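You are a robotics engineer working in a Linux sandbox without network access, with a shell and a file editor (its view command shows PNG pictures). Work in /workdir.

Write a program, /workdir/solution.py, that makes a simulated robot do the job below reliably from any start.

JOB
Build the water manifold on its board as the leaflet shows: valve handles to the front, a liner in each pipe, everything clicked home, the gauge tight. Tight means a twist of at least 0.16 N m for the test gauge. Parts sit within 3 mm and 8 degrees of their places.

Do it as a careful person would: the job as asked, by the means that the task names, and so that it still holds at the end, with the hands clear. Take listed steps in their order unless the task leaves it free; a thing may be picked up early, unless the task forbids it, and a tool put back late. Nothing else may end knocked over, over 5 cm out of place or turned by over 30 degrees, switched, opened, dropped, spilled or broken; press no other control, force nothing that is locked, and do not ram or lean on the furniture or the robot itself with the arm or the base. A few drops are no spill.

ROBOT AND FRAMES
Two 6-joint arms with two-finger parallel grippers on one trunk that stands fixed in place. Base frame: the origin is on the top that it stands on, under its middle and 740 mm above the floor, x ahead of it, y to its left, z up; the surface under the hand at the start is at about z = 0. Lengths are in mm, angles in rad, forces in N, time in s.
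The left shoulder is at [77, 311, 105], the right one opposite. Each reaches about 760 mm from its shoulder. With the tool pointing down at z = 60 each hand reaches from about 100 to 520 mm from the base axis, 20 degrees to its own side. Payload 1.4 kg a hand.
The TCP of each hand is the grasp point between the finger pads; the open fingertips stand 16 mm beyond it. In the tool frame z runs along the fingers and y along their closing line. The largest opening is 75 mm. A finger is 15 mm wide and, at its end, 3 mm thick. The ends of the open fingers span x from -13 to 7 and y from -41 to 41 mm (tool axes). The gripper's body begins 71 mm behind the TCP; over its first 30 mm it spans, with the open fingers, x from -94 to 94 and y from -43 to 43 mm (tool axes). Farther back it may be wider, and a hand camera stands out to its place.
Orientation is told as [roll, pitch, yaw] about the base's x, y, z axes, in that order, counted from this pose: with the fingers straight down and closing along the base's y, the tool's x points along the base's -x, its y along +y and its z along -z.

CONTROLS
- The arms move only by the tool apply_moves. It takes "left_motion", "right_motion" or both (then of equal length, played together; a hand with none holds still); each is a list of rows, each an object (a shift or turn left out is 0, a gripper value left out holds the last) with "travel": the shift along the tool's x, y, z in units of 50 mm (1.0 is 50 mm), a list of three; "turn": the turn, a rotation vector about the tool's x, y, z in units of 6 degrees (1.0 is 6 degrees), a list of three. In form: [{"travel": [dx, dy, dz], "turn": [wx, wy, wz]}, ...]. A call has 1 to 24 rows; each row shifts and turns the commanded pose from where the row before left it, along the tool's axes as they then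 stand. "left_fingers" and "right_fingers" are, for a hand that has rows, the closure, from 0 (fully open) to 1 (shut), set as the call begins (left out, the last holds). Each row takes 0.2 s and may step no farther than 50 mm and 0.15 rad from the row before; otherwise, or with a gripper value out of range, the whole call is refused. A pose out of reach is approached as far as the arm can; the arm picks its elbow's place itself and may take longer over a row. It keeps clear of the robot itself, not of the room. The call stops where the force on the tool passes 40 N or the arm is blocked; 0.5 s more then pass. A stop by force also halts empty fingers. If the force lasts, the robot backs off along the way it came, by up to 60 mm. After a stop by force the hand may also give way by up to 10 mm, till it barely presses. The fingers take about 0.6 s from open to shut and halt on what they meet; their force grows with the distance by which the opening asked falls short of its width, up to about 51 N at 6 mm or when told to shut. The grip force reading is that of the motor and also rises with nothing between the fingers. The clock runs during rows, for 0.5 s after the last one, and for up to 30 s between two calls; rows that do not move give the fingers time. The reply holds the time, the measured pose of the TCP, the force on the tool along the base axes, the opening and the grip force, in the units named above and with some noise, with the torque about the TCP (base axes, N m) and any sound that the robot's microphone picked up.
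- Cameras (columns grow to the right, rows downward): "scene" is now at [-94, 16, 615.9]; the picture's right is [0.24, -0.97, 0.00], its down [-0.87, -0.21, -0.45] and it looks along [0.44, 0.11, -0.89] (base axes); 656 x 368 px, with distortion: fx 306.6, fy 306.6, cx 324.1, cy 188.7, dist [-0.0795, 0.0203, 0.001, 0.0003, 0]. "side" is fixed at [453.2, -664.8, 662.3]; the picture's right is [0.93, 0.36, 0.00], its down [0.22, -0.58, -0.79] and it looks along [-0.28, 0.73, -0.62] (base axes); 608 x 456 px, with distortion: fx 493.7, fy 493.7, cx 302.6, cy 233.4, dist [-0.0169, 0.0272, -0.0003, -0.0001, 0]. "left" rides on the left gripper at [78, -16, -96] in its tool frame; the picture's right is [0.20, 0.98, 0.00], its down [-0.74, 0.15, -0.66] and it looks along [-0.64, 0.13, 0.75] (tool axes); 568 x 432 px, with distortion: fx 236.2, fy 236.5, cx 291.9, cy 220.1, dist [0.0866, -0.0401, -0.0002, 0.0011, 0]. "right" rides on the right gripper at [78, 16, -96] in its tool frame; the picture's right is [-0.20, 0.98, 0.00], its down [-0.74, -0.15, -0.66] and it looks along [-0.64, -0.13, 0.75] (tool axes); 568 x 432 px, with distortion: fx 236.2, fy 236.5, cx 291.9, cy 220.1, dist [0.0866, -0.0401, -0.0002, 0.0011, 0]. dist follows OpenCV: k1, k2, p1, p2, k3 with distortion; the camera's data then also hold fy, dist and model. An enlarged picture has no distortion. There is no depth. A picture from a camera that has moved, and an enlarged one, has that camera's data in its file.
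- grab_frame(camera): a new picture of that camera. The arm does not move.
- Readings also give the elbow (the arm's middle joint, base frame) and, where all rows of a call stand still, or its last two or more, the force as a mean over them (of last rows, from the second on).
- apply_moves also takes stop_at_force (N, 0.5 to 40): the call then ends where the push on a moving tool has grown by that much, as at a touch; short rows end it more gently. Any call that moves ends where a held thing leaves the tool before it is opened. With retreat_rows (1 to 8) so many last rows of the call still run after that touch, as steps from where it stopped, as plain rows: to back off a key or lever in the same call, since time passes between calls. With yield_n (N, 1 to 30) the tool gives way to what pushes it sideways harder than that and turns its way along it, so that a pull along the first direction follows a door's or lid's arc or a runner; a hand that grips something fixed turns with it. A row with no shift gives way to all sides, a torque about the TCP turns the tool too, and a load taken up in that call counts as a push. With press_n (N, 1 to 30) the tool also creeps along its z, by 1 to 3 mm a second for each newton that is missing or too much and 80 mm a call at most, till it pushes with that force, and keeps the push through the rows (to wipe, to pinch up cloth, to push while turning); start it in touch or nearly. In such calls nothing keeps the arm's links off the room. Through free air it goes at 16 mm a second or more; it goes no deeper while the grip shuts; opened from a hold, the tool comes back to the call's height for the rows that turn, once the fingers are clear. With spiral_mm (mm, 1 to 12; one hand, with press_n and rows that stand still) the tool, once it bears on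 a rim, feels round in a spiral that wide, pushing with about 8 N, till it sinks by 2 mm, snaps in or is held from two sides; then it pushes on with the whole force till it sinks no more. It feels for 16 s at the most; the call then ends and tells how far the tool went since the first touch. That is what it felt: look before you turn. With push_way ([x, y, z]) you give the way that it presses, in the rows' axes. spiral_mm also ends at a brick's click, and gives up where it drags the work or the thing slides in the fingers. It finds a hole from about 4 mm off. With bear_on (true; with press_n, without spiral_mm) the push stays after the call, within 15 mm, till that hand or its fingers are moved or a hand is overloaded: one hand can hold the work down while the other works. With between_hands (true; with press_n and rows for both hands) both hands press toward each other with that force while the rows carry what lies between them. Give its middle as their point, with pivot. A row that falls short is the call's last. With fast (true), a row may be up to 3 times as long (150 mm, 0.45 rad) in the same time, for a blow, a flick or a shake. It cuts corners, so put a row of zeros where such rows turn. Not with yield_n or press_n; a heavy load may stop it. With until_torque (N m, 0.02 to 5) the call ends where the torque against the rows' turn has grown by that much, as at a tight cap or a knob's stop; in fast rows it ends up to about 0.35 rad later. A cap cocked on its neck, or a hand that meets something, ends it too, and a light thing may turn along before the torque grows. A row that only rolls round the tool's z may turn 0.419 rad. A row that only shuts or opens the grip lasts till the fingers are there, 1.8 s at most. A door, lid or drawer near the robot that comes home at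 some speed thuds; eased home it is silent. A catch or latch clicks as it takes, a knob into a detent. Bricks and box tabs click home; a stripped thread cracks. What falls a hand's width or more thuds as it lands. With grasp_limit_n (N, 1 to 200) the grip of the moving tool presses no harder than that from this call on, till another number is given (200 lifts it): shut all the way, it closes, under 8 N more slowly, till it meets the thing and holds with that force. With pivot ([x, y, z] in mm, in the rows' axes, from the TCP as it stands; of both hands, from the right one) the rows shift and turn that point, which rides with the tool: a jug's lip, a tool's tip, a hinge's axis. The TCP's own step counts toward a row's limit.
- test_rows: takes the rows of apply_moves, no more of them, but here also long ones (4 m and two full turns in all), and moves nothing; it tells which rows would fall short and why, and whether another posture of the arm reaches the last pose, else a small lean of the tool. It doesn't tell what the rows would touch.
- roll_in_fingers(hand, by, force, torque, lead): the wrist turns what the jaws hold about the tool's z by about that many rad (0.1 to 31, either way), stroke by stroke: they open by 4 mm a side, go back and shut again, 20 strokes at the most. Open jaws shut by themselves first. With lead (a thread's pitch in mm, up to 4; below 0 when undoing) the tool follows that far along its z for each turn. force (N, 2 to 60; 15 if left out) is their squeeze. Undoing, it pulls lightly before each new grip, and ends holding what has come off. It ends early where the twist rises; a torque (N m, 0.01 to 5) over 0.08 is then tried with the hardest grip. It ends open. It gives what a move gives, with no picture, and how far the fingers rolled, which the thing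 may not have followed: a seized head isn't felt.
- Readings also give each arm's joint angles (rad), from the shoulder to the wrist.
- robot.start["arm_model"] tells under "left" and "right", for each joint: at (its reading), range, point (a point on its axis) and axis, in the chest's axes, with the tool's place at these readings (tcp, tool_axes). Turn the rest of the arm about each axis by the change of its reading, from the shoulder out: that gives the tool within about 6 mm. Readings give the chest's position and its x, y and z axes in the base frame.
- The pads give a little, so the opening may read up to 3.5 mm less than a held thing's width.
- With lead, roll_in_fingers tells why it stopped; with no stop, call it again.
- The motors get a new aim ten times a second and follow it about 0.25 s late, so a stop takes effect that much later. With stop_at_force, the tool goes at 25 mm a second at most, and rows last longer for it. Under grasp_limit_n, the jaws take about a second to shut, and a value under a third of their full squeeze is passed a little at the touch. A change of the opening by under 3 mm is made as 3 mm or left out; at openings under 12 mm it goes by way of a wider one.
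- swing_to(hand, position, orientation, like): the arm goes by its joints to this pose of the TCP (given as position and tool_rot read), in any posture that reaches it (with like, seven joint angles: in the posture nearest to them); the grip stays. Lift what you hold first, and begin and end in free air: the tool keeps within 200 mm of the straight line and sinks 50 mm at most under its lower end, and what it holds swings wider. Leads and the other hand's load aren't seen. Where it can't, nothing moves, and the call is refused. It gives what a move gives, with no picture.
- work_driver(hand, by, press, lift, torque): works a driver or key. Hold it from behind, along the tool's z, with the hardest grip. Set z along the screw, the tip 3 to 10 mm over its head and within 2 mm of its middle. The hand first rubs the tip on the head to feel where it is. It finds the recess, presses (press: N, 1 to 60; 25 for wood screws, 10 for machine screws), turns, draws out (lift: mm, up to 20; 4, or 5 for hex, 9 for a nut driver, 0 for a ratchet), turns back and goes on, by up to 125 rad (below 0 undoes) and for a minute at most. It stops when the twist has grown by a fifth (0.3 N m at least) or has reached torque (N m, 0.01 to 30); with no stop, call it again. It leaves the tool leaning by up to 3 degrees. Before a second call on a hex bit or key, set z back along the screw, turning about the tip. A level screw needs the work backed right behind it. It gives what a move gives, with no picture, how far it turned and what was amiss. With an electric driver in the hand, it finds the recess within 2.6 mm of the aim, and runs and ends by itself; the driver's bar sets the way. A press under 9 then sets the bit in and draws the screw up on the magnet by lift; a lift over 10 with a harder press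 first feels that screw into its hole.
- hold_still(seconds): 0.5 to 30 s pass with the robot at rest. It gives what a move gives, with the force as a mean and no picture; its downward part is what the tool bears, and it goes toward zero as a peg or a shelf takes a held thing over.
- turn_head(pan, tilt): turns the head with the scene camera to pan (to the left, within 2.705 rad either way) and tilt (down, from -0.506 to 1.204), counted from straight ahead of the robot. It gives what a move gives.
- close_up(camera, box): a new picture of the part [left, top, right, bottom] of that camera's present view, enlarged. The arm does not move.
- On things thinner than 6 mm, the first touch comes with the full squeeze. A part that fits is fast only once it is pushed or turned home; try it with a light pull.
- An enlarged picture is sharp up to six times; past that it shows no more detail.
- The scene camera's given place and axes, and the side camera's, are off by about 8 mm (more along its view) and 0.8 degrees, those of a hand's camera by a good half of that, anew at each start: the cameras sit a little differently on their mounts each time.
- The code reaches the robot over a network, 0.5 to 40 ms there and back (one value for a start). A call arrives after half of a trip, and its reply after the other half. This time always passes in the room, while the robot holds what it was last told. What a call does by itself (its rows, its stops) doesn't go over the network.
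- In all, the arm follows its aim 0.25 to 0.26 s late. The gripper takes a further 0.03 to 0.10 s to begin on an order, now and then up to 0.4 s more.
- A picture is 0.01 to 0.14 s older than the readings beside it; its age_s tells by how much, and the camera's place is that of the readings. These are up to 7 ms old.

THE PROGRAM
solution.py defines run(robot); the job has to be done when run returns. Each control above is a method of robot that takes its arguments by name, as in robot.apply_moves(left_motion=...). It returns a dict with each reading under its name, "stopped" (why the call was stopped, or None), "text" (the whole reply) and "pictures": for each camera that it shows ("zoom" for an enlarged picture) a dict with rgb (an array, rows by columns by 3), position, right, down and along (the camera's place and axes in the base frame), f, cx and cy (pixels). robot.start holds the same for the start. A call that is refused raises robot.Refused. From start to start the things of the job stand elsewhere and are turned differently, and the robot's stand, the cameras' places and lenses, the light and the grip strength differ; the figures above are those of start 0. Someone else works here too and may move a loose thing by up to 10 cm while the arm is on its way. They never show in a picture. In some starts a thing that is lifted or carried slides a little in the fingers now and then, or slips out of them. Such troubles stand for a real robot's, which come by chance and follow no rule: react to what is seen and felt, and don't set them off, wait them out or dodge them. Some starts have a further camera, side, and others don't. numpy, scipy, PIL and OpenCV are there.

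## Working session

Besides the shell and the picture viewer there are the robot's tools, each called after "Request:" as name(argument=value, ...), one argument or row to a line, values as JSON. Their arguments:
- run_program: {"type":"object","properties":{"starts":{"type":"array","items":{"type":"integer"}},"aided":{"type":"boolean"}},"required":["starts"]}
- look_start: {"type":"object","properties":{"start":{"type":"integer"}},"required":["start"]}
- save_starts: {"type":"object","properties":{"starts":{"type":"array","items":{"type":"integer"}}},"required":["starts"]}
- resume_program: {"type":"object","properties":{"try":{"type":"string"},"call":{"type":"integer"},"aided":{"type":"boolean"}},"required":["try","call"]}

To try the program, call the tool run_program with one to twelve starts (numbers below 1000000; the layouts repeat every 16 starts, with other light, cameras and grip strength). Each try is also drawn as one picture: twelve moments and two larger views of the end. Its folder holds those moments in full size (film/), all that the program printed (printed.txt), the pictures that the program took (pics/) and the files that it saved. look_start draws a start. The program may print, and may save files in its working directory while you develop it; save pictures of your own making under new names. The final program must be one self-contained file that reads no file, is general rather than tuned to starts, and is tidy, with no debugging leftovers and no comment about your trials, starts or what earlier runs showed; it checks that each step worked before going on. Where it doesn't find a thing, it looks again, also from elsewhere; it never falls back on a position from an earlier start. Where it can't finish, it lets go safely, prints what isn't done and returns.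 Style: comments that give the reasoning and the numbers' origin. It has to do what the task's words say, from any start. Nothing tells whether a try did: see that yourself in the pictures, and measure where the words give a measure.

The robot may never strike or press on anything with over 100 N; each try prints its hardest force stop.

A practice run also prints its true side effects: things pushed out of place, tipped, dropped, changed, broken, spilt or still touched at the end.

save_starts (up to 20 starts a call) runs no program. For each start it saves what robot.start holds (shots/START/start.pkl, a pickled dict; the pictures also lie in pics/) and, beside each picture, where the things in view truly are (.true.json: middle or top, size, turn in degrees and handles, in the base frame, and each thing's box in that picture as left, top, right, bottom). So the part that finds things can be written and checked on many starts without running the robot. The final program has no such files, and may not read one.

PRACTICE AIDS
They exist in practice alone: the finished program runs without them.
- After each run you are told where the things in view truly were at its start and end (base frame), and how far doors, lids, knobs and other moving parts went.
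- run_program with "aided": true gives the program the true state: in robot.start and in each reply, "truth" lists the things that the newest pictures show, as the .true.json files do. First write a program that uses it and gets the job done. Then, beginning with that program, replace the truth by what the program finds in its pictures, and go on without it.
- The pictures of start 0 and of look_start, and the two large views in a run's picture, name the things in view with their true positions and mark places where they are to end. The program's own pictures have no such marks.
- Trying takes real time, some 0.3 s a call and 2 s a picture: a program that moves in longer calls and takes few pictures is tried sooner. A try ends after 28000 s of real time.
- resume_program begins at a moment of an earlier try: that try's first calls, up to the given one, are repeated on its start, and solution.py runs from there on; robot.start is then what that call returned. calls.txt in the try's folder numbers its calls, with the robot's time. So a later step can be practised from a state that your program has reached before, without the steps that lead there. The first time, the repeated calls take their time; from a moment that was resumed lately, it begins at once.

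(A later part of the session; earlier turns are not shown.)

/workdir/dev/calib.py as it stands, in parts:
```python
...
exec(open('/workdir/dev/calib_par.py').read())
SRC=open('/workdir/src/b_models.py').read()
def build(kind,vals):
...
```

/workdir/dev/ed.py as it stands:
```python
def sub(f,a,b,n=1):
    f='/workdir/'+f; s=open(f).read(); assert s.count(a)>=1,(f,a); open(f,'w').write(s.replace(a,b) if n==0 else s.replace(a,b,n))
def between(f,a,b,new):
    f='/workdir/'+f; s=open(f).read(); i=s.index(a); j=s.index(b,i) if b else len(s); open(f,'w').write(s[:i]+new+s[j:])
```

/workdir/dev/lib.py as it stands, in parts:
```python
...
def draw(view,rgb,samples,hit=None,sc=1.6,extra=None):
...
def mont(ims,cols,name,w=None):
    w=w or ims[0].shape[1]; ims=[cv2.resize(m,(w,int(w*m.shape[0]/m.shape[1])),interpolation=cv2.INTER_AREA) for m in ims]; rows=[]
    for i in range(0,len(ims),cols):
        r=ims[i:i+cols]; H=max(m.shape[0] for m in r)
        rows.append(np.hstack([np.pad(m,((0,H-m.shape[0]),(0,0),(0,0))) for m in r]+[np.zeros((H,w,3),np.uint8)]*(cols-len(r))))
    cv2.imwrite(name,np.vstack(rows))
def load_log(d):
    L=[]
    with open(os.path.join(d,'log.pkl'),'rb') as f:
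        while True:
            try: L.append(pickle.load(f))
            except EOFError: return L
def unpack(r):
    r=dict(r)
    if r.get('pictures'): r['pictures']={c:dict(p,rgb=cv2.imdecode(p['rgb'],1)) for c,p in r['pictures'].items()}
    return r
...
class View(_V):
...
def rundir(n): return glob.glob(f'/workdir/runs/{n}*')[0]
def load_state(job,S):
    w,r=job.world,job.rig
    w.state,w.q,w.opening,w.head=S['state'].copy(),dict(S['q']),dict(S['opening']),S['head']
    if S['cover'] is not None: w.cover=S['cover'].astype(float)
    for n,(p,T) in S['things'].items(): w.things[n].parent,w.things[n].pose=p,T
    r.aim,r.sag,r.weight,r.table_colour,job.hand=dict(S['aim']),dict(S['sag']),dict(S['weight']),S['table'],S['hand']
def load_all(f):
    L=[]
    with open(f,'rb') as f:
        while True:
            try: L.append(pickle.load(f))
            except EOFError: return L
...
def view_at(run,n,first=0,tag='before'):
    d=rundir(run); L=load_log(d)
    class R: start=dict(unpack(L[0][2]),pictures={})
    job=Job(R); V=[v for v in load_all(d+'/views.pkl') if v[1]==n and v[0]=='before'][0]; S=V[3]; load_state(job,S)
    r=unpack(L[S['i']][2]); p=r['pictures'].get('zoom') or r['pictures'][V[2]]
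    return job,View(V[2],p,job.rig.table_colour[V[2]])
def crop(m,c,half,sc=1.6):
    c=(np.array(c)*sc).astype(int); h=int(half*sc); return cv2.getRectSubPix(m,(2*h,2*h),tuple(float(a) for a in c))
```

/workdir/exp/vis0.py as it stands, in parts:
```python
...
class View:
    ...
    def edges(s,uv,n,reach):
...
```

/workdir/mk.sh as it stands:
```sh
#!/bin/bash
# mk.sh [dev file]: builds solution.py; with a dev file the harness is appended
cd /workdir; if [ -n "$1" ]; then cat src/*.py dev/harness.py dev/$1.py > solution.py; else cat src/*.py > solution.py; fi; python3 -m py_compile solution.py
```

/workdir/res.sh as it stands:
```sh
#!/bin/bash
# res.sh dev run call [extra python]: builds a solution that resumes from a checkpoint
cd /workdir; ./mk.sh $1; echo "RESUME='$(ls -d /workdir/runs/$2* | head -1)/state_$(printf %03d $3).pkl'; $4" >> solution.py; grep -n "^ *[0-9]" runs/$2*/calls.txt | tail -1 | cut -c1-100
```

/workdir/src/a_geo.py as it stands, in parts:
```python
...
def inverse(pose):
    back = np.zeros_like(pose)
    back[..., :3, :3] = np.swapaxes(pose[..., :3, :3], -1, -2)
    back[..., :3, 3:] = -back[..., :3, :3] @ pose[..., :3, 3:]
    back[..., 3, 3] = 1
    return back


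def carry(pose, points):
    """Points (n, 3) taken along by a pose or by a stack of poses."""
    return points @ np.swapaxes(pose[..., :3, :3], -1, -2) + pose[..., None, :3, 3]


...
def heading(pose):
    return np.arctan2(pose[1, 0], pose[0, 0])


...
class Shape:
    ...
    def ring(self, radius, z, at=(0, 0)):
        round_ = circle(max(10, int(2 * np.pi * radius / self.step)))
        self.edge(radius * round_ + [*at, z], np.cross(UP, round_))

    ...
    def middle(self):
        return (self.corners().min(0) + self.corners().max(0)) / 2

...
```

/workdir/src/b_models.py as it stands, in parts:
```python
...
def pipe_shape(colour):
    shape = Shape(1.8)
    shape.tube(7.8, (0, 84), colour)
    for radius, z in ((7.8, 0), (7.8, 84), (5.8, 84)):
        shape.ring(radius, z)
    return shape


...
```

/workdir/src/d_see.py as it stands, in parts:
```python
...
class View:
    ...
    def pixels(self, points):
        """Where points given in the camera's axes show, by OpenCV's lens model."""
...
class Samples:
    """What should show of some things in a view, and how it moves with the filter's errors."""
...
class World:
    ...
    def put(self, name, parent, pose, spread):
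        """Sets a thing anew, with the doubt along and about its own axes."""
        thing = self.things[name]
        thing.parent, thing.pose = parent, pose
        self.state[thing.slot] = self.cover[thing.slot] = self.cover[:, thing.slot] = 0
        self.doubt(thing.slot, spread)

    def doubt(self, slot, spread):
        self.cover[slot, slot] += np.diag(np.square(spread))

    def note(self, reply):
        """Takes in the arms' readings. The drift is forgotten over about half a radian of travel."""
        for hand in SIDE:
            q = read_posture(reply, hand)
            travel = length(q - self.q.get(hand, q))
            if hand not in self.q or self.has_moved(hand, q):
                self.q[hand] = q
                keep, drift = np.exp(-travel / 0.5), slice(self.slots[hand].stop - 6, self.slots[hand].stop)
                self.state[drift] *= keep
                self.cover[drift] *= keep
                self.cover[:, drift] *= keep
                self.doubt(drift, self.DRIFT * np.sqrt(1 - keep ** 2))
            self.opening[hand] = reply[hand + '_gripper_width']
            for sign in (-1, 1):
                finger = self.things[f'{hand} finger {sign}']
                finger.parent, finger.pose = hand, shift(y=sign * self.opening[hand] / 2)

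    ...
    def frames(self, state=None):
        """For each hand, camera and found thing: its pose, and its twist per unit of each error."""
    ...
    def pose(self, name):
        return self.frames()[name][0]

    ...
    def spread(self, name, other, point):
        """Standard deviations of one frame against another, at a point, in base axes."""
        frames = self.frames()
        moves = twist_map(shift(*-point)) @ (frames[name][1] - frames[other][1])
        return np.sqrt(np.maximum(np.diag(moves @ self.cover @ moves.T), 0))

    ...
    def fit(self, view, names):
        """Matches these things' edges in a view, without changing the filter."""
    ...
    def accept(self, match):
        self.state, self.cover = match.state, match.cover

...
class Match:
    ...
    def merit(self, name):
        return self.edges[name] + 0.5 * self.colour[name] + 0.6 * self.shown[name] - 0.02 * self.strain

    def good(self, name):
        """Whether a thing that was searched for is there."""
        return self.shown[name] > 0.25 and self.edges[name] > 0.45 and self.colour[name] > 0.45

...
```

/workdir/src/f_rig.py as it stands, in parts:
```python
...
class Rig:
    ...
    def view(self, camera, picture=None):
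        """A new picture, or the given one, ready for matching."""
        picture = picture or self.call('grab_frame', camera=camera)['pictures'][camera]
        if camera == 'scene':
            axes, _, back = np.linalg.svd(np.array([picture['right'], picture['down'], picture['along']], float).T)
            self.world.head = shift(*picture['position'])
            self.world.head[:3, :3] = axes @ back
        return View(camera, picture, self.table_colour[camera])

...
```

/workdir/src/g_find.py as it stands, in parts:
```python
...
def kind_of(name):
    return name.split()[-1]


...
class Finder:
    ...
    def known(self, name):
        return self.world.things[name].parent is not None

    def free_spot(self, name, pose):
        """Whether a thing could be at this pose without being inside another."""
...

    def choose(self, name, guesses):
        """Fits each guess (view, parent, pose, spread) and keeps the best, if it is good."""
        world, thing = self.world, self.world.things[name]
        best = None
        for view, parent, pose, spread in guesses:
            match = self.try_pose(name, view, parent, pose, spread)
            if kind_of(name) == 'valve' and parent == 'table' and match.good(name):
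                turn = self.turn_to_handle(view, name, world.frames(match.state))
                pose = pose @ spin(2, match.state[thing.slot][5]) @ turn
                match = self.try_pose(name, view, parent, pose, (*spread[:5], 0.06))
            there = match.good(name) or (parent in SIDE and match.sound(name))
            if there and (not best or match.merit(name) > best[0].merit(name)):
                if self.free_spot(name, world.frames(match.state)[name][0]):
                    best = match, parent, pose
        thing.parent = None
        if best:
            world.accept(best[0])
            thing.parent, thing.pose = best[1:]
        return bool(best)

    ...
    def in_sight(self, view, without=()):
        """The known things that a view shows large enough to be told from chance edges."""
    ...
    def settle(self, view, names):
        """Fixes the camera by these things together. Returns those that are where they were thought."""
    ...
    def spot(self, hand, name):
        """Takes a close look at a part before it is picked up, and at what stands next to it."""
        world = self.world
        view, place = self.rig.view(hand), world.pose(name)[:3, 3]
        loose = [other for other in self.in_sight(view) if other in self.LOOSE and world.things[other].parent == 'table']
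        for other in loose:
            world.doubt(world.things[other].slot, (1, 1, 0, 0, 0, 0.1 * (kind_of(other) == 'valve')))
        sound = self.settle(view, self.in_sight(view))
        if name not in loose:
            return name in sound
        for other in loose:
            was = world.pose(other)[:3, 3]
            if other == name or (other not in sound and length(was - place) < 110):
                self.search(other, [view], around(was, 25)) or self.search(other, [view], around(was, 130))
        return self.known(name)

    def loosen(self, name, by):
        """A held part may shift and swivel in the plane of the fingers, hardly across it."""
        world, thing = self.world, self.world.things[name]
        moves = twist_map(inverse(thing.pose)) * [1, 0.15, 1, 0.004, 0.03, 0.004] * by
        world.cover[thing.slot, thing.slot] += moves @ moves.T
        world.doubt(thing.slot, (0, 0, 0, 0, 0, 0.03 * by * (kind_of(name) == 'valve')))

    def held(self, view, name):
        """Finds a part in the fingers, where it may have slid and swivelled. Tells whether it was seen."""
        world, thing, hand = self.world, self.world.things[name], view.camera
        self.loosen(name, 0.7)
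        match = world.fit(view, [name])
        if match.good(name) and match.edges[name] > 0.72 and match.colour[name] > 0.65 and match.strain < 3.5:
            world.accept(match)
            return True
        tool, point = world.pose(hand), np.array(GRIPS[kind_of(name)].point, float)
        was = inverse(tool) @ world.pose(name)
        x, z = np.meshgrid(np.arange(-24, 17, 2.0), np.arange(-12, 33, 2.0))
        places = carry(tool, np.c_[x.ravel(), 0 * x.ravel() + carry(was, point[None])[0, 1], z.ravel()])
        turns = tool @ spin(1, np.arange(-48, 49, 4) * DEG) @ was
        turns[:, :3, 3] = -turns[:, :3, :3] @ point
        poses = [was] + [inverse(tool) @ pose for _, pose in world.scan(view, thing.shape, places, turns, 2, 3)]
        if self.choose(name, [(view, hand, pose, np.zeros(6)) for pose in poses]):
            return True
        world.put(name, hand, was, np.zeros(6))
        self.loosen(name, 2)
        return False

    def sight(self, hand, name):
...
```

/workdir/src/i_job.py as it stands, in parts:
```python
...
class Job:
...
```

View /workdir/view/m.png

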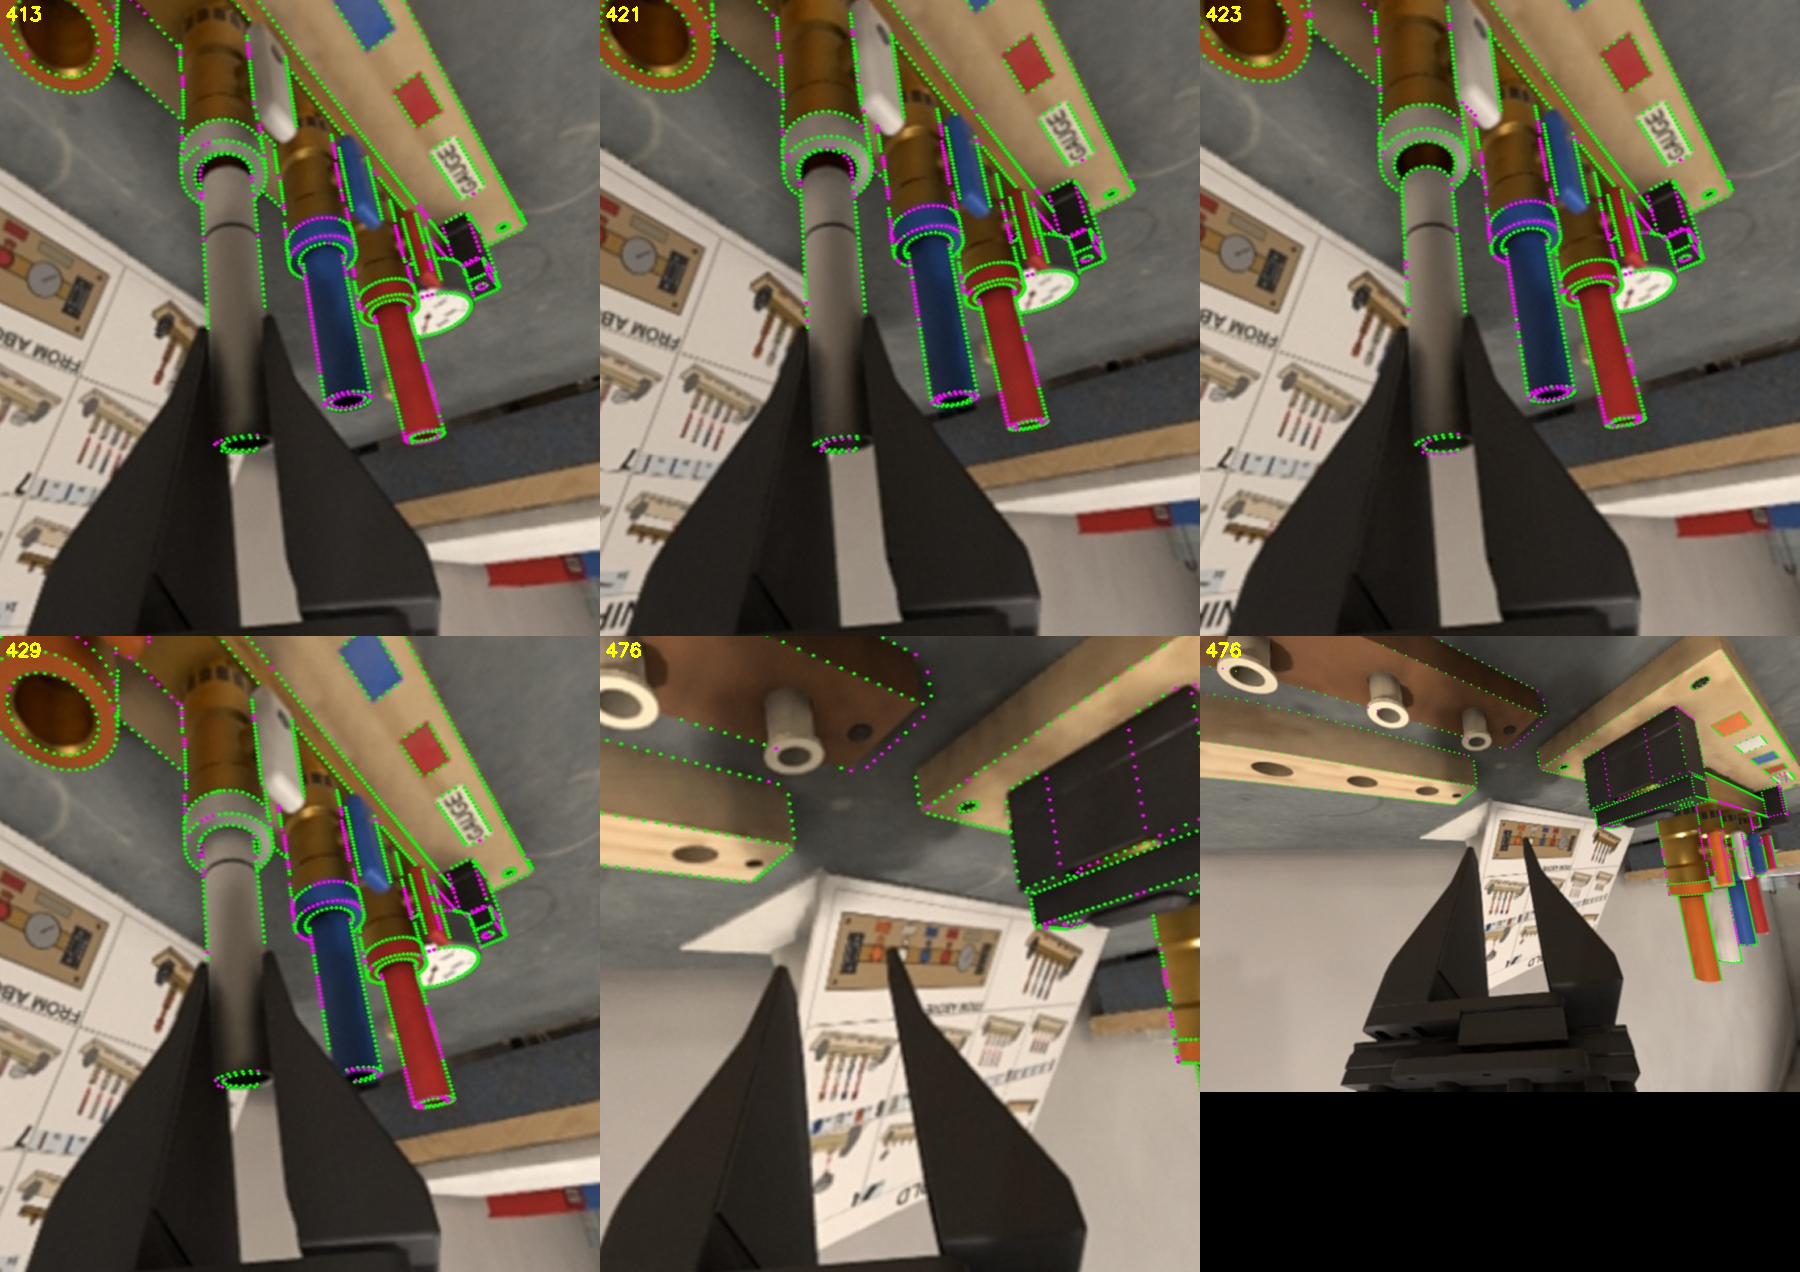

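```bash
cd /workdir; export OMP_NUM_THREADS=1; python3 - <<'E'
exec(open('/workdir/dev/ed.py').read())
sub('src/g_find.py',"""        if match.good(name) and match.edges[name] > 0.72 and match.colour[name] > 0.65 and match.strain < 3.5:
            world.accept(match)
            return True
""","""        if match.sound(name) and match.edges[name] > 0.72 and match.strain < 3.5:
            world.accept(match)
            return True
        kept = world.state.copy(), world.cover.copy(), thing.pose
""")
sub('src/g_find.py',"""        if self.choose(name, [(view, hand, pose, np.zeros(6)) for pose in poses]):
            return True
        world.put(name, hand, was, np.zeros(6))
        self.loosen(name, 2)
        return False
""","""        # Another pose has to fit clearly better than the one that is known.
        least = match.merit(name) + 0.1 if match.sound(name) else 0.0
        if self.choose(name, [(view, hand, pose, np.zeros(6)) for pose in poses], least):
            return True
        (world.state, world.cover, thing.pose), thing.parent = kept, hand
        if match.sound(name):
            world.accept(match)
        return match.sound(name)
""")
sub('src/g_find.py',"def choose(self, name, guesses):","def choose(self, name, guesses, least=0.0):")
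sub('src/g_find.py',"""            if there and (not best or match.merit(name) > best[0].merit(name)):
                if self.free_spot(name, world.frames(match.state)[name][0]):
                    best = match, parent, pose
""","""            if there and match.merit(name) > least and self.free_spot(name, world.frames(match.state)[name][0]):
                best, least = (match, parent, pose), match.merit(name)
""")
sub('src/g_find.py',"""        if name not in loose:
            return name in sound
""","""        if name not in loose:
            rack = world.things[name].parent
            if name not in sound and kind_of(rack) == 'rack':
                world.doubt(world.things[rack].slot, (3, 6, 0, 0, 0, 0.02))
                sound = self.settle(view, [other for other in self.in_sight(view) if rack in (other, world.things[other].parent)])
            return name in sound
""")
sub('src/b_models.py',"""    for radius, z in ((7.8, 0), (7.8, 84), (5.8, 84)):
        shape.ring(radius, z)
""","""    for radius, z in ((7.8, 0), (7.8, 84), (5.8, 84), (7.81, 21.2), (7.81, 22.6)):    # the last two: its depth mark
        shape.ring(radius, z)
""")
E
cat > dev/t15.py <<'E'
exec(open('/workdir/dev/lib.py').read())
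job,v=view_at('021',476); w=job.world; F=job.finder; job.rig.view=lambda h:v
print(w.pose('liner rack')[:3,3]-w.pose('board')[:3,3],heading(w.pose('liner rack')),w.spread('liner rack','board',w.pose('liner rack')[:3,3]))
print(F.spot('right','red liner')); print(w.pose('liner rack')[:3,3]-w.pose('board')[:3,3])
m=w.fit(v,['liner rack','red liner','blue liner','white liner']); print(m.edges,m.colour)
ims=[crop(draw(v,v.raw,m.samples,m.hit,5),c,55,5) for c in ((265,70),(170,60))]
job,v=view_at('021',410); w=job.world; F=job.finder; F.settle(v,F.in_sight(v)); F.held(v,'white pipe'); m=w.fit(v,['white pipe']); ims.append(crop(draw(v,v.raw,m.samples,m.hit,5),(280,150),55,5))
mont(ims,3,'/workdir/view/m.png')
E
python3 dev/t15.py; cat dev/mksnap.py dev/calib_par.py; cat dev/calib.py
```

```text
[  28.7   -330.157    0.048] -0.0057750690630636835 [0.056 0.089 0.106 0.001 0.002 0.001]
True
[  28.696 -335.027    0.116]
{'liner rack': np.float64(0.9692307692307692), 'red liner': np.float64(0.9523809523809523), 'blue liner': np.float64(0.9523809523809523), 'white liner': np.float64(0.9512195121951219)} {'liner rack': np.float64(0.8348507881164551), 'red liner': np.float64(0.4473214400442023), 'blue liner': np.float64(0.554763442591617), 'white liner': np.float64(0.8038865602933444)}
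# mksnap.py run...: snapshots for calib.py from the views of real runs
exec(open('/workdir/dev/lib.py').read()); exec(open('/workdir/dev/snap.py').read())
def sig(n):
    p=w.things[n].parent; k=kind_of(n)
    if p in SIDE: return [3,3,3,.05,.05,.1]
    if n=='board': return [.05,.05,.03,1e-4,1e-4,1e-4]
    if p=='table': return [3,3,.03,3e-4,3e-4,.1 if k in('valve','clamp') else .02 if k in('bar','rack') else 1e-4]
    return [1,1,2,.01,.01,.2 if k=='valve' else .02 if k in('bar','clamp') else 1e-4]
for r in sys.argv[1:]:
    d=rundir(r); L=load_log(d); V=load_all(d+'/views.pkl'); SNAPS.clear()
    class R: start=dict(unpack(L[0][2]),pictures={})
    job=Job(R); w=job.world; last={}; names={}
    for kind,n,cam,S in V:
        if kind=='after': last[n]=(cam,S); names.setdefault(n,set()).update(S['names'])
    n0=min(v[1] for v in V) if False else 0
    first=int(open(d+'/out.txt').readline().split()[0]) if not L[0][2].get('t',0)<1 else 0
    for n,(cam,S) in last.items():
        load_state(job,S); pics=unpack(L[S.get('i',n)][2]).get('pictures') or {}; pic=pics.get('zoom') or pics.get(cam)
        if pic is None: print('no pic',n); continue
        v=View(cam,pic,job.rig.table_colour[cam]); ns=[m for m in names[n] if w.things[m].slot and w.things[m].parent]
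        if ns: snap(w,v,v.raw,ns,r,sig)
    pickle.dump(SNAPS,open(f'/workdir/dev/snap_{r}.pkl','wb')); print(r,len(SNAPS))
KINDS={'board':('board_shape',()),'bar':('bar_shape',()),'clamp':('clamp_shape',()),'gauge':('gauge_shape',()),'holder':('holder_shape',()),'valve':('valve_shape',('red',)),'pipe':('pipe_shape',('red',)),
 'liner':('liner_shape',()),'cap':('cap_shape',('red',)),'pipe rack':('rack_shape',('wood',20,24)),'liner rack':('rack_shape',('brown',17,14)),'leaflet':('leaflet_shape',())}
PARS={'board':'54.8 199.8 17.4 47.5 32.5 46.5 31.5 86 138 BOARD_TOP CRADLE_TOP 65.7 STUB0 STUBP PIN_X PIN_Y 150.2 181 30 13.5 43 186.7 3.7','bar':'13.05 174.5 0.9 24.1 7.72 7.7 49.1 5.8 11.5 6.5 PORT_TOP PORT_Y STUB0 STUBP','clamp':'29.8 11.9 12.1 12.2 3.1 PIN_X',
 'gauge':'25 23.5 22.5','holder':'25 22','valve':'12.9 12.3 13.3 57.2 9 22 4.7 2.9','pipe':'7.9 6','liner':'5.87 7.6 4.5','cap':'13 26.8 31 9.9 5','pipe rack':'95 arg1 arg2','liner rack':'95 arg1 arg2'}
REACH=(8,6,4,3,3,2.5); SHOW=('bar','board'); MINSC=1.0; ZFREE=False
# calib.py snaps.pkl... : bundle adjustment of the literals in the shape functions
exec(open('/workdir/dev/lib.py').read())
import re,scipy.sparse as sp,scipy.sparse.linalg as spl
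from scipy.spatial import cKDTree
exec(open('/workdir/dev/calib_par.py').read())
SRC=open('/workdir/src/b_models.py').read()
def build(kind,vals):
    fn,args=KINDS[kind]; src=SRC; a=src.index('def '+fn); b=src.index('\n\n\n',a); body=src[a:b]; head=src[:src.index('def board_shape')]
    ns=dict(globals()); exec(head,ns); args=list(args)
    lit={k:v for (kk,k),v in vals.items() if kk==kind}
    for k,v in lit.items():
        if k[0].isalpha():
            if k.startswith('arg'): args[int(k[3:])]=v
            elif k=='STUB0': ns['STUB_Y']={c:y+v for c,y in ns['STUB_Y'].items()}
            elif k=='STUBP': ns['STUB_Y']={c:y-i*v for i,(c,y) in enumerate(ns['STUB_Y'].items())}
            else: ns[k]=v
    def sub(m): return repr(float(lit[m.group(0)])) if m.group(0) in lit else m.group(0)
    body='\n'.join(l if re.search(r'Shape\(|patch|paint|range|def |"""|#',l) else re.sub(r'(?<![\w.])\d+\.?\d*(?![\w.])',sub,l) for l in body.split('\n'))
    exec(body,ns); return ns[fn](*args)
def kindof(n): return n if n in KINDS else n.split()[-1]
def init(kind,k):
    if k.startswith('arg'): return float(KINDS[kind][1][int(k[3:])])
    return 0.0 if k in('STUB0','STUBP') else float(globals()[k]) if k[0].isalpha() else float(k)
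PAR=[(kind,k) for kind in PARS for k in PARS[kind].split()]; v0=np.array([init(*p) for p in PAR]); val=v0.copy()
S=[s for f in sys.argv[1:] if f.endswith('.pkl') for s in pickle.load(open(f,'rb'))]
W=World(); FING={n:t.shape for n,t in W.things.items()}
for s in S:
    v=View(s['cam'],dict(rgb=cv2.imdecode(s['rgb'],1),f=s['focal'][0],fy=s['focal'][1],cx=s['centre'][0],cy=s['centre'][1],dist=s['bend']),s['table']); v.tone=None; s['v']=v
CK={}; TK={}
for s in S:
    CK.setdefault(s['camkey'],[len(CK),s['C'],np.zeros(6)])
    for n,(T,key,par) in s['things'].items(): TK.setdefault(key,[len(TK),T,np.zeros(6),par])
nP,nC=len(PAR),len(CK); N=nP+6*nC+6*len(TK)
sig=np.r_[np.full(nP,3.),np.tile([10,10,10,.04,.04,.04],nC),np.concatenate([t[3] for t in TK.values()])]
def full(sh,eye):
    so,sh.solids=sh.solids,[]; e=sh.seen_from(eye)[0]; sh.solids=so; return e
for it,reach in enumerate(REACH):
    vals=dict(zip(PAR,val)); SH={k:build(k,vals) for k in KINDS}
    DS={}
    for i,p in enumerate(PAR):
        for d in(1e-3,-1e-3):
            sh=build(p[0],{**vals,p:vals[p]+d})
            if len(sh.edges)==len(SH[p[0]].edges) and len(sh.flanks)==len(SH[p[0]].flanks): DS[i]=(sh,d); break
    H=np.eye(N); x=np.r_[val-v0,np.concatenate([c[2] for c in CK.values()]),np.concatenate([t[2] for t in TK.values()])]/sig; g=-x.copy(); ST={}
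    for s in S:
        v=s['v']; ci,C0,cx=CK[s['camkey']]; C=C0@nudge(cx); Ci=inverse(C)
        TT={n:TK[k][1]@nudge(TK[k][2]) for n,(T,k,_) in s['things'].items()}
        scr=[(n,SH[kindof(n)],TT.get(n,T),-.15) for n,T in s['poses'].items() if kindof(n) in SH]+[(n,FING[n],C@inverse(s['C'])@s['poses'][n] if n.startswith(s['cam']) else s['poses'][n],1) for n in FING]
        for h in SIDE: ps=links(h,s['q'][h]); scr+=[(h,sh,ps[l],3) for j,(l,sh) in enumerate(W.body[h]) if j!=5]
        s['dr']=[]
        for n,T in TT.items():
            kind=kindof(n); eye=(inverse(T)@C)[:3,3]
            if not v.shows(carry(Ci@T,SH[kind].corners())).any() and kind not in('board','bar'): continue
            e=SH[kind].seen_from(eye)[0]; e=e[v.shows(carry(Ci@T,e[:,:3]))]
            for m,sh,P,gr in scr:
                if m!=n and len(e): e=e[~sh.hides((inverse(P)@C)[:3,3],carry(inverse(P)@T,e[:,:3]),gr)]
            if len(e)<5: continue
            X=carry(Ci@T,e[:,:3]); u=v.pixels(X); D=np.stack([(v.pixels(X+.01*a)-u)/.01 for a in np.eye(3)],-1); Rr=(Ci@T)[:3,:3]
            al=(D@(e[:,3:6]@Rr.T)[...,None])[...,0]; sc=v.focal[0]/length(X); nn=unit(al)[:,::-1]*[-1,1]; gc=np.einsum('ni,nij->nj',nn,D); gt=gc@Rr
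            noise=np.hypot(.35,.12*sc); off,st=v.edges_across(u,nn,reach*max(1,noise.mean()))
            tr=np.minimum(st/12,1)/(1+(off/(.7*reach*noise[:,None]))**2)**2; pk=np.arange(len(u)),tr.argmax(1); grp=e[:,6].astype(int)
            wt=tr[pk]/noise**2/np.sqrt(np.maximum(1,np.bincount(grp)[grp]/2))*(length(al)>.15*sc); r=off[pk]
            idx=[i for i in DS if PAR[i][0]==kind]; F0=full(SH[kind],eye); j=cKDTree(F0[:,:3]).query(e[:,:3])[1]; JP=[]
            for i in idx:
                F1=full(DS[i][0],eye); JP.append(((F1[j,:3]-F0[j,:3])*gt).sum(1)/DS[i][1] if len(F1)==len(F0) else 0*r)
            ti=TK[s['things'][n][1]][0]; cols=np.r_[idx,nP+6*ci+np.arange(6),nP+6*nC+6*ti+np.arange(6)].astype(int)
            J=np.c_[np.array(JP).T.reshape(len(r),-1),-gc,-np.cross(X,gc),gt,np.cross(e[:,:3],gt)]*sig[cols]
            H[np.ix_(cols,cols)]+=J.T@(J*wt[:,None]); g[cols]+=J.T@(wt*r)
            hit=(st[pk]>0)&(abs(r)<2.2*noise); s['dr'].append((u,hit))
            if sc.mean()>MINSC:
                for q in np.unique(grp): a=ST.setdefault((kind,q),[0,0,e[grp==q,:3].mean(0)]); a[0]+=hit[grp==q].sum(); a[1]+=(grp==q).sum()
    dx=np.linalg.solve(H,g)*sig; val=val+dx[:nP]
    for c in CK.values(): c[2]=c[2]+dx[nP+6*c[0]:][:6]
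    for t in TK.values(): t[2]=t[2]+dx[nP+6*nC+6*t[0]:][:6]
sd=np.sqrt(np.diag(np.linalg.inv(H)))[:nP]*3
for kind in PARS:
    print(kind,'hit %.2f'%(sum(a[0] for k,a in ST.items() if k[0]==kind)/max(1,sum(a[1] for k,a in ST.items() if k[0]==kind))),' '.join('%s->%.2f(%.2f)'%(p[1],val[i],sd[i]) for i,p in enumerate(PAR) if p[0]==kind))
    if kind in SHOW: print('    ',' '.join('%d:%.1f'%(k[1],a[0]/a[1]) for k,a in sorted(ST.items()) if k[0]==kind))
pickle.dump([(s['rgb'],s['dr'],s['cam']) for s in S],open('/workdir/dev/calib_draw.pkl','wb'))
pickle.dump((CK,TK),open('/workdir/dev/calib_out.pkl','wb'))
```

View /workdir/view/m.png

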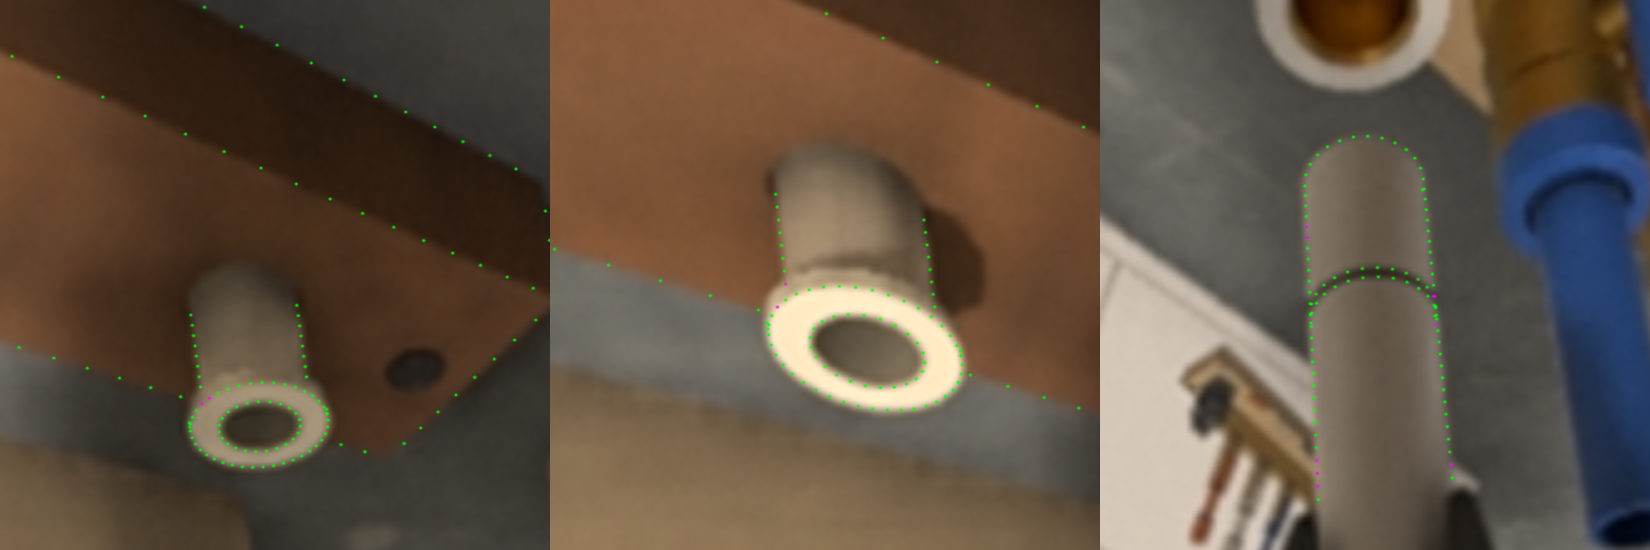

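```bash
cd /workdir; export OMP_NUM_THREADS=1; python3 - <<'E'
exec(open('/workdir/dev/ed.py').read())
sub('src/d_see.py',"""    def note(self, reply):""","""    def age(self):
        \"\"\"Picture after picture repeats the models' errors, so the filter must not grow ever surer.\"\"\"
        for name, thing in self.things.items():
            if thing.slot and name != 'board':
                self.doubt(thing.slot, (0.3, 0.3, 0, 0, 0, 0.002) if thing.parent == 'table' else (0.05, 0.05, 0.05, 0, 0, 0))

    def note(self, reply):""")
sub('src/f_rig.py',"""        if camera == 'scene':
            axes, _""","""        self.world.age()
        if camera == 'scene':
            axes, _""")
E
./res.sh x4 021 474 "LAST=20; VERB=1"
```

```text
490:490 659.1 s grab_frame
```

Request:
resume_program(
  try="021_start0",
  call=474,
  aided=true,
)

```text
start 0: the program ran to its end; ended at 742 s after 109 calls; force stops 0; side effects: pm liner2 is still touched; picture: runs/022_start0/film.png
truly, at the start (base frame, mm): brass manifold bar middle [364.0, 159.0, 26.0], turned -93.0 degrees; pipe liner middle [285.0, -127.0, 18.0], turned -90.0 degrees; pipe liner middle [285.0, -169.0, 18.0], turned -90.0 degrees; pipe liner middle [285.0, -211.0, 18.0], turned -90.0 degrees; pipe liner middle [285.0, -253.0, 18.0], turned -90.0 degrees; saddle clamp middle [401.0, 497.0, 9.0], turned -92.0 degrees; saddle clamp middle [385.0, 432.0, 9.0], turned -81.0 degrees; test gauge middle [390.0, 565.0, 31.0], turned -90.0 degrees; red ball valve middle [264.0, 380.0, 33.0], turned -116.0 degrees; blue ball valve middle [109.0, 454.0, 33.0], turned -70.0 degrees; white ball valve middle [277.0, 471.0, 33.0], turned -81.0 degrees; orange ball valve middle [161.0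, 371.0, 33.0], turned -114.0 degrees; red pipe length middle [360.0, -169.0, 48.0], turned -90.0 degrees; blue pipe length middle [360.0, -253.0, 48.0], turned -90.0 degrees; white pipe length middle [360.0, -127.0, 48.0], turned -90.0 degrees; orange pipe length middle [360.0, -211.0, 48.0], turned -90.0 degrees
truly, at the end (base frame, mm): brass manifold bar middle [255.0, 145.0, 56.0], turned -90.0 degrees; pipe liner middle [255.0, 199.0, 182.0], turned -61.0 degrees; pipe liner middle [252.0, 136.0, 200.0], turned -59.0 degrees; pipe liner middle [285.0, -211.0, 18.0], turned -90.0 degrees; pipe liner middle [285.0, -253.0, 18.0], turned -90.0 degrees; saddle clamp middle [255.0, 308.0, 65.0], turned -90.0 degrees; saddle clamp middle [255.0, -18.0, 65.0], turned -90.0 degrees; test gauge middle [255.0, 257.0, 81.0], turned -166.0 degrees; red ball valve middle [249.0, 198.0, 94.0], turned -91.0 degrees; blue ball valve middle [249.0, 141.0, 94.0], turned -89.0 degrees; white ball valve middle [249.0, 85.0, 94.0], turned -91.0 degrees; orange ball valve middle [249.0, 29.0, 94.0], turned -89.0 degrees; red pipe length middle [255.0, 198.0, 148.0], turned -45.0 degrees; blue pipe length middle [255.0, 142.0, 148.0], turned -44.0 degrees; white pipe length middle [255.0, 85.0, 148.0], turned -60.0 degrees; orange pipe length middle [255.0, 30.0, 148.0], turned -44.0 degrees
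```

```bash
cd /workdir; cat runs/022_start0/out.txt | cut -c1-200 | grep -v " fit .*board" | sed 's/ est .*//' | grep -v '^ *\(File\|~\|r=f\|\^\)' | head -62
```

```text
474  641 plan red liner right 4.58 pitch 45 red pipe true@0 [285.0, -127.0, 18.0] yaw -90.0 tilt 0 z [8.0, 28.0]
476  645    fit right strain 2.1 liner rack 38/96/84; red liner 74/94/44; blue liner 75/96/60; white liner 71/95/78
476  645 plan red liner right 4.60 pitch 45 red pipe true@476 [285.0, -127.0, 18.0] yaw -90.0 tilt 0 z [8.0, 28.0]
477  647    steer r [ 284. -138.   95.] miss [1.8 0.3 1.3] [-4. -4. -2.] sag [-3.  3. -9. 10. -4.  1.] F [2.7, 4.8, 2.3]  
478  648    steer r [ 284. -138.   50.] miss [0.3 0.5 0.2] [ 1.  3. -1.] sag [-3. -0. -7. 10. -3.  1.] F [-0.3, -0.9, 2.7]  
479  649    steer r [ 284. -138.   35.] miss [ 0.2 -0.7  0. ] [-2.  3. -0.] sag [-2. -1. -6.  6. -2.  3.] F [2.9, 3.2, 2.4]  
481  652    steer r [ 284. -138.   60.] miss [-0.   0.  -0.2] [ 3. -1.  2.] sag [-1. -0. -8. 10. -1.  3.] F [-0.8, 0.0, -1.4]  
482  653    steer r [ 284. -138.  108.] miss [-0.8 -0.5 -0.6] [ 2. -1. -5.] sag [ -2.   4. -13.  12.  -3.  -0.] F [0.3, -0.6, -2.3]  
483  653    fit right strain 2.4 red liner 68/61/35
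483  653    fit right strain 1.7 red liner 68/67/35
483  653    fit right strain 2.1 red liner 72/64/62
483  653    fit right strain 2.2 red liner 66/85/47
483  653    fit right strain 2.0 red liner 52/82/62
483  653 picked red liner width 13.4
483  653 == checkpoint red liner picked
485  657    fit right strain 4.1 gauge 23/88/96; first clamp 11/84/89; red pipe 61/67/57; blue pipe 39/72/85
485  657    fit right strain 1.3 red liner 66/80/31
485  657 sight off [ -3.   -3.3  48.5  45.9 -32.7  -2.6] true@485 [253.0, 194.0, 229.0] yaw -59.0 tilt 10 z [218.0, 241.0]
486  658    steer r [257. 182. 220.] miss [-1.7  0.1  1.4] [-0. -2.  4.] sag [ -4.   6. -12.   9.  -4.   1.] F [3.0, 3.4, 2.3]  
487  659    steer r [257. 182. 220.] miss [ 0.7 -1.   1. ] [ 0.  2. -3.] sag [ -2.   6. -11.   8.  -4.   0.] F [-0.5, -0.3, 1.1]  
488  659    fit right strain 2.6 gauge 52/93/93; first clamp 43/57/93; red valve 49/73/70; red pipe 80/63/60; blue pipe 50/80/66
488  659    fit right strain 0.6 red liner 68/83/25
488  659 sight off [-0.5  1.  23.9  3.1 -3.   6.1] true@488 [253.0, 199.0, 205.0] yaw -59.0 tilt 7 z [195.0, 216.0]
489  660    steer r [257. 183. 218.] miss [-0.3  0.9 -2.4] [ 4. -2.  3.] sag [ -3.   7. -23.  20.  -4.   1.] F [0.8, 3.3, 2.1]  
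490  661    steer r [257. 183. 218.] miss [-0.7 -0.9  1.5] [-6.  4.  1.] sag [ -3.   5. -13.   7.  -3.   1.] F [-1.7, -3.9, -3.0]  
491  662    steer r [257. 183. 218.] miss [ 0.2  0.6 -2.1] [-1.  2.  1.] sag [ -3.   5. -17.  11.  -2.   1.] F [-3.6, -6.0, -5.5]  
492  663    steer r [257. 183. 218.] miss [-0.1  0.1 -1.7] [-1.  2.  1.] sag [ -3.   5. -19.  12.  -2.   1.] F [-0.2, 0.6, -2.1]  
493  663    steer r [257. 183. 218.] miss [-0.3  0.3 -1.8] [-1.  2.  1.] sag [ -3.   5. -20.  14.  -1.   1.] F [0.2, 0.4, -0.9]  
494  664    steer r [257. 183. 212.] miss [-0.1  0.2  3. ] [4. 0. 1.] sag [ -3.   5. -20.  14.  -1.   1.] F [1.5, 3.7, 1.6]  {'free': False}
495  665    steer r [257. 183. 207.] miss [0.9 1.3 7.4] [14. -5. -1.] sag [ -3.   5. -20.  14.  -1.   1.] F [2.6, 7.6, 5.9]  {'free': False}
496  665    fit right strain 2.7 gauge 53/93/97; first clamp 43/62/94; red valve 54/80/70; red pipe 70/54/59; blue pipe 54/84/69
496  665    fit right strain 0.5 red liner 52/85/10
496  665 sight off [ 1.6  0.8 17.2 15.8 -9.  -3.6] true@496 [254.0, 200.0, 199.0] yaw -60.0 tilt 7 z [188.0, 210.0]
497  666    steer r [257. 183. 220.] miss [-0.7 -0.2  1.3] [ 3. -2. -0.] sag [ -3.   8. -24.  16.  -3.   1.] F [-0.6, -1.3, -1.7]  
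498  666    fit right strain 2.7 gauge 51/94/97; first clamp 43/59/93; red valve 48/74/72; red pipe 79/63/60; blue pipe 51/81/78
498  666    fit right strain 0.5 red liner 68/84/22
498  666 sight off [-0.3 -2.5 25.2  3.3 -3.  -6.4] true@498 [255.0, 197.0, 207.0] yaw -60.0 tilt 6 z [196.0, 218.0]
499  667    steer r [257. 183. 218.] miss [ 0.5 -0.3  1.1] [ 1. -1. -0.] sag [ -3.   9. -23.  16.  -3.   1.] F [1.4, 4.7, 4.2]  
500  668    steer r [257. 183. 218.] miss [0.  0.5 0.7] [ 3. -1.  0.] sag [ -3.   9. -23.  17.  -3.   1.] F [0.6, 1.3, 1.5]  
501  669    steer r [257. 183. 213.] miss [0.5 1.3 3.3] [ 4. -1.  1.] sag [ -3.   9. -23.  17.  -3.   1.] F [1.1, 3.3, 2.5]  {'free': False}
502  671    steer r [257. 183. 208.] miss [0.5 1.4 8. ] [13. -4.  1.] sag [ -3.   9. -23.  17.  -3.   1.] F [0.3, 2.2, 1.8]  {'free': False}
503  671    fit right strain 1.4 gauge 55/87/97; first clamp 43/56/93; red valve 52/80/69; red pipe 70/61/60; blue pipe 53/82/76
503  671    fit right strain 0.5 red liner 53/79/20
503  671 sight off [ 1.1  2.5 18.4 10.6 -8.8  2. ] true@503 [253.0, 201.0, 200.0] yaw -59.0 tilt 7 z [189.0, 211.0]
504  672    steer r [258. 184. 220.] miss [ 0.7 -0.2  0.1] [-1. -0.  1.] sag [ -2.   9. -22.  16.  -2.   3.] F [-2.1, -7.0, -4.0]  
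505  672    fit right strain 1.7 gauge 54/93/97; first clamp 43/57/94; red valve 49/76/69; red pipe 79/58/60; blue pipe 51/82/75
505  672    fit right strain 0.4 red liner 67/80/29
505  672 sight off [ 0.5 -0.7 23.8 -0.8  0.9  1.9] true@505 [255.0, 199.0, 205.0] yaw -59.0 tilt 6 z [195.0, 216.0]
506  673    steer r [258. 184. 218.] miss [-0.2  0.3  3.4] [ 4. -1.  2.] sag [ -2.   9. -19.  10.  -1.   3.] F [0.7, 0.8, 2.1]  
507  674    steer r [258. 184. 218.] miss [-0.1  0.7  0.8] [ 3. -2. -4.] sag [ -3.   9. -19.  13.  -5.   2.] F [0.1, 0.1, 1.7]  
508  674    steer r [258. 184. 218.] miss [-0.3  0.6 -0.1] [5. 5. 2.] sag [ -3.   9. -20.  14.  -0.   2.] F [1.4, 1.8, 1.9]  
509  675    steer r [258. 184. 218.] miss [-0.6  0.1 -0.6] [-3. -1. -2.] sag [ -3.   9. -19.  12.  -4.   1.] F [-0.2, -1.8, -0.8]  
510  676    steer r [258. 184. 213.] miss [0.6 0.8 3.3] [ 9. -1. -0.] sag [ -3.   9. -19.  12.  -4.   1.] F [1.7, 4.3, 3.0]  {'free': False}
511  678    steer r [258. 184. 208.] miss [-0.2  2.   7.4] [20. -7.  2.] sag [ -3.   9. -19.  12.  -4.   1.] F [-0.9, -3.2, -0.1]  {'free': False}
512  678    fit right strain 1.7 gauge 53/91/97; first clamp 42/65/93; red valve 51/80/64; red pipe 69/56/60; blue pipe 52/83/79
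512  678    fit right strain 0.4 red liner 52/83/13
512  678 sight off [  3.2   1.2  18.   17.6 -14.4  -0.5] true@512 [256.0, 201.0, 200.0] yaw -59.0 tilt 7 z [189.0, 211.0]
513  679    steer r [255. 182. 221.] miss [-0.4  0.4  0.3] [ 6. -1.  1.] sag [ -4.  10. -26.  19.  -3.   1.] F [-1.3, -4.7, -4.5]  
514  679    fit right strain 1.5 gauge 56/90/97; first clamp 44/56/93; red valve 51/82/69; red pipe 80/62/61; blue pipe 51/81/89
514  679    fit right strain 0.3 red liner 67/87/25
514  679 sight off [-1.6 -0.4 23.4  3.1 -1.7 -0.5] true@514 [253.0, 198.0, 205.0] yaw -59.0 tilt 6 z [194.0, 216.0]
515  680    steer r [256. 182. 218.] miss [ 0.  -0.2  0.9] [2. 2. 1.] sag [ -3.  11. -26.  19.  -2.   1.] F [-0.6, -2.3, -0.3]  
```

```bash
cd /workdir; cat runs/022_start0/out.txt | cut -c1-200 | grep -v " fit \|steer" | sed 's/ est .*//' | grep -v '^ *\(File\|~\|r=f\|\^\)' | tail -n +11; cat > dev/z.py <<'E'
# z.py run cols half cx cy n... : enlarged raw crops with the estimate's samples
exec(open('/workdir/dev/lib.py').read())
run,cols,half=sys.argv[1],int(sys.argv[2]),int(sys.argv[3]); key=sys.argv[4]; d=rundir(run); L=load_log(d); V={}
for v in load_all(d+'/views.pkl'): V[v[1]]=v
class R: start=dict(unpack(L[0][2]),pictures={})
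job=Job(R); w=job.world; ims=[]; sc=1800/cols/2/half
for n in sys.argv[5:]:
    tag,_,cam,S=V[int(n)]; load_state(job,S); r=unpack(L[S['i']][2]); v=View(cam,r['pictures'].get('zoom') or r['pictures'][cam],job.rig.table_colour[cam]); fr=w.frames()
    names=[m for m in fr if m in w.things and w.things[m].slot and m not in('leaflet',)]; s=Samples(w,v,names,w.state); nm=key.replace('_',' ')
    c=v.pixels(carry(inverse(fr[cam+' camera'][0])@fr[nm][0],w.things[nm].shape.middle()[None]))[0]
    m=crop(draw(v,v.raw,s,None,sc),c,half,sc); cv2.putText(m,n,(5,20),0,.6,(0,255,255),2); ims.append(m)
mont(ims,cols,'/workdir/view/m.png')
E
OMP_NUM_THREADS=1 python3 dev/z.py 022 4 45 red_liner 483 485 488 496
```

```text
512  678 sight off [  3.2   1.2  18.   17.6 -14.4  -0.5] true@512 [256.0, 201.0, 200.0] yaw -59.0 tilt 7 z [189.0, 211.0]
514  679 sight off [-1.6 -0.4 23.4  3.1 -1.7 -0.5] true@514 [253.0, 198.0, 205.0] yaw -59.0 tilt 6 z [194.0, 216.0]
518  682 sight off [  1.2   2.1  18.4  13.8 -15.1  -1.3] true@518 [254.0, 201.0, 200.0] yaw -59.0 tilt 7 z [189.0, 211.0]
520  684 sight off [-0.1  0.7 24.6  1.6  2.8 -1.2] true@520 [253.0, 200.0, 206.0] yaw -59.0 tilt 6 z [195.0, 217.0]
528  690 sight off [  4.    2.2  17.9  15.  -23.4  -5.4] true@528 [256.0, 202.0, 200.0] yaw -59.0 tilt 7 z [189.0, 211.0]
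531  692 sight off [-2.5 -1.7 26.1 -2.4 -1.6  0.9] true@531 [253.0, 197.0, 208.0] yaw -59.0 tilt 6 z [197.0, 218.0]
538  698 sight off [ 1.   0.1 10.4  2.2 -4.6 -1.1] true@538 [255.0, 199.0, 192.0] yaw -59.0 tilt 6 z [181.0, 203.0]
539  699 lowered off [ 1.5  0.9  9.   3.5 -7.8 -2.5]
544  703 DONE red liner off [ 0.1 -0.2  0.   2.1  1.6 -0. ] true@544 [255.0, 199.0, 182.0] yaw -61.0 tilt 1 z [172.0, 192.0]
544  703 == checkpoint red liner done
544  703 plan blue liner right 3.17 pitch 35 blue pipe true@544 [285.0, -169.0, 18.0] yaw -90.0 tilt 0 z [8.0, 28.0]
546  707 plan blue liner right 3.14 pitch 35 blue pipe true@546 [285.0, -169.0, 18.0] yaw -90.0 tilt 0 z [8.0, 28.0]
554  716 picked blue liner width 13.8
554  716 == checkpoint blue liner picked
556  720 sight off [  4.3   1.5  44.9  46.3 -69.1   3.2] true@556 [254.0, 140.0, 227.0] yaw -59.0 tilt 5 z [217.0, 238.0]
559  722 sight off [-1.5  1.5 23.4 -4.2  7.5  5.8] true@559 [250.0, 138.0, 207.0] yaw -59.0 tilt 1 z [197.0, 217.0]
565  727 sight off [  1.5   0.9  17.5  11.8 -10.1  -1.4] true@565 [253.0, 139.0, 200.0] yaw -59.0 tilt 2 z [190.0, 210.0]
567  729 sight off [ -1.6  -0.6  23.3 -36.1  64.   -0.8] true@567 [252.0, 138.0, 206.0] yaw -59.0 tilt 1 z [196.0, 216.0]
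572  733 sight off [  0.1   2.2  18.2  20.5 -26.3   3.8] true@572 [252.0, 140.0, 201.0] yaw -59.0 tilt 6 z [190.0, 211.0]
575  735 sight off [ 4.3  0.6 23.2 -8.5 -7.4 -3.8] true@575 [254.0, 139.0, 206.0] yaw -59.0 tilt 4 z [196.0, 217.0]
583  742 Traceback (most recent call last):
    for st in todo: _NAME[0]=st[0]; after(job,st[0],job.fit(*st))
    self.enter(name, move)
    self.sight(name)
    raise Trouble(f'the {name} or its seat cannot be made out')
<run_path>.Trouble: the blue liner or its seat cannot be made out
Traceback (most recent call last):
  File "/workdir/dev/z.py", line 10, in <module>
    c=v.pixels(carry(inverse(fr[cam+' camera'][0])@fr[nm][0],w.things[nm].shape.middle()[None]))[0]
                                                   ~~^^^^
KeyError: 'red liner'
```

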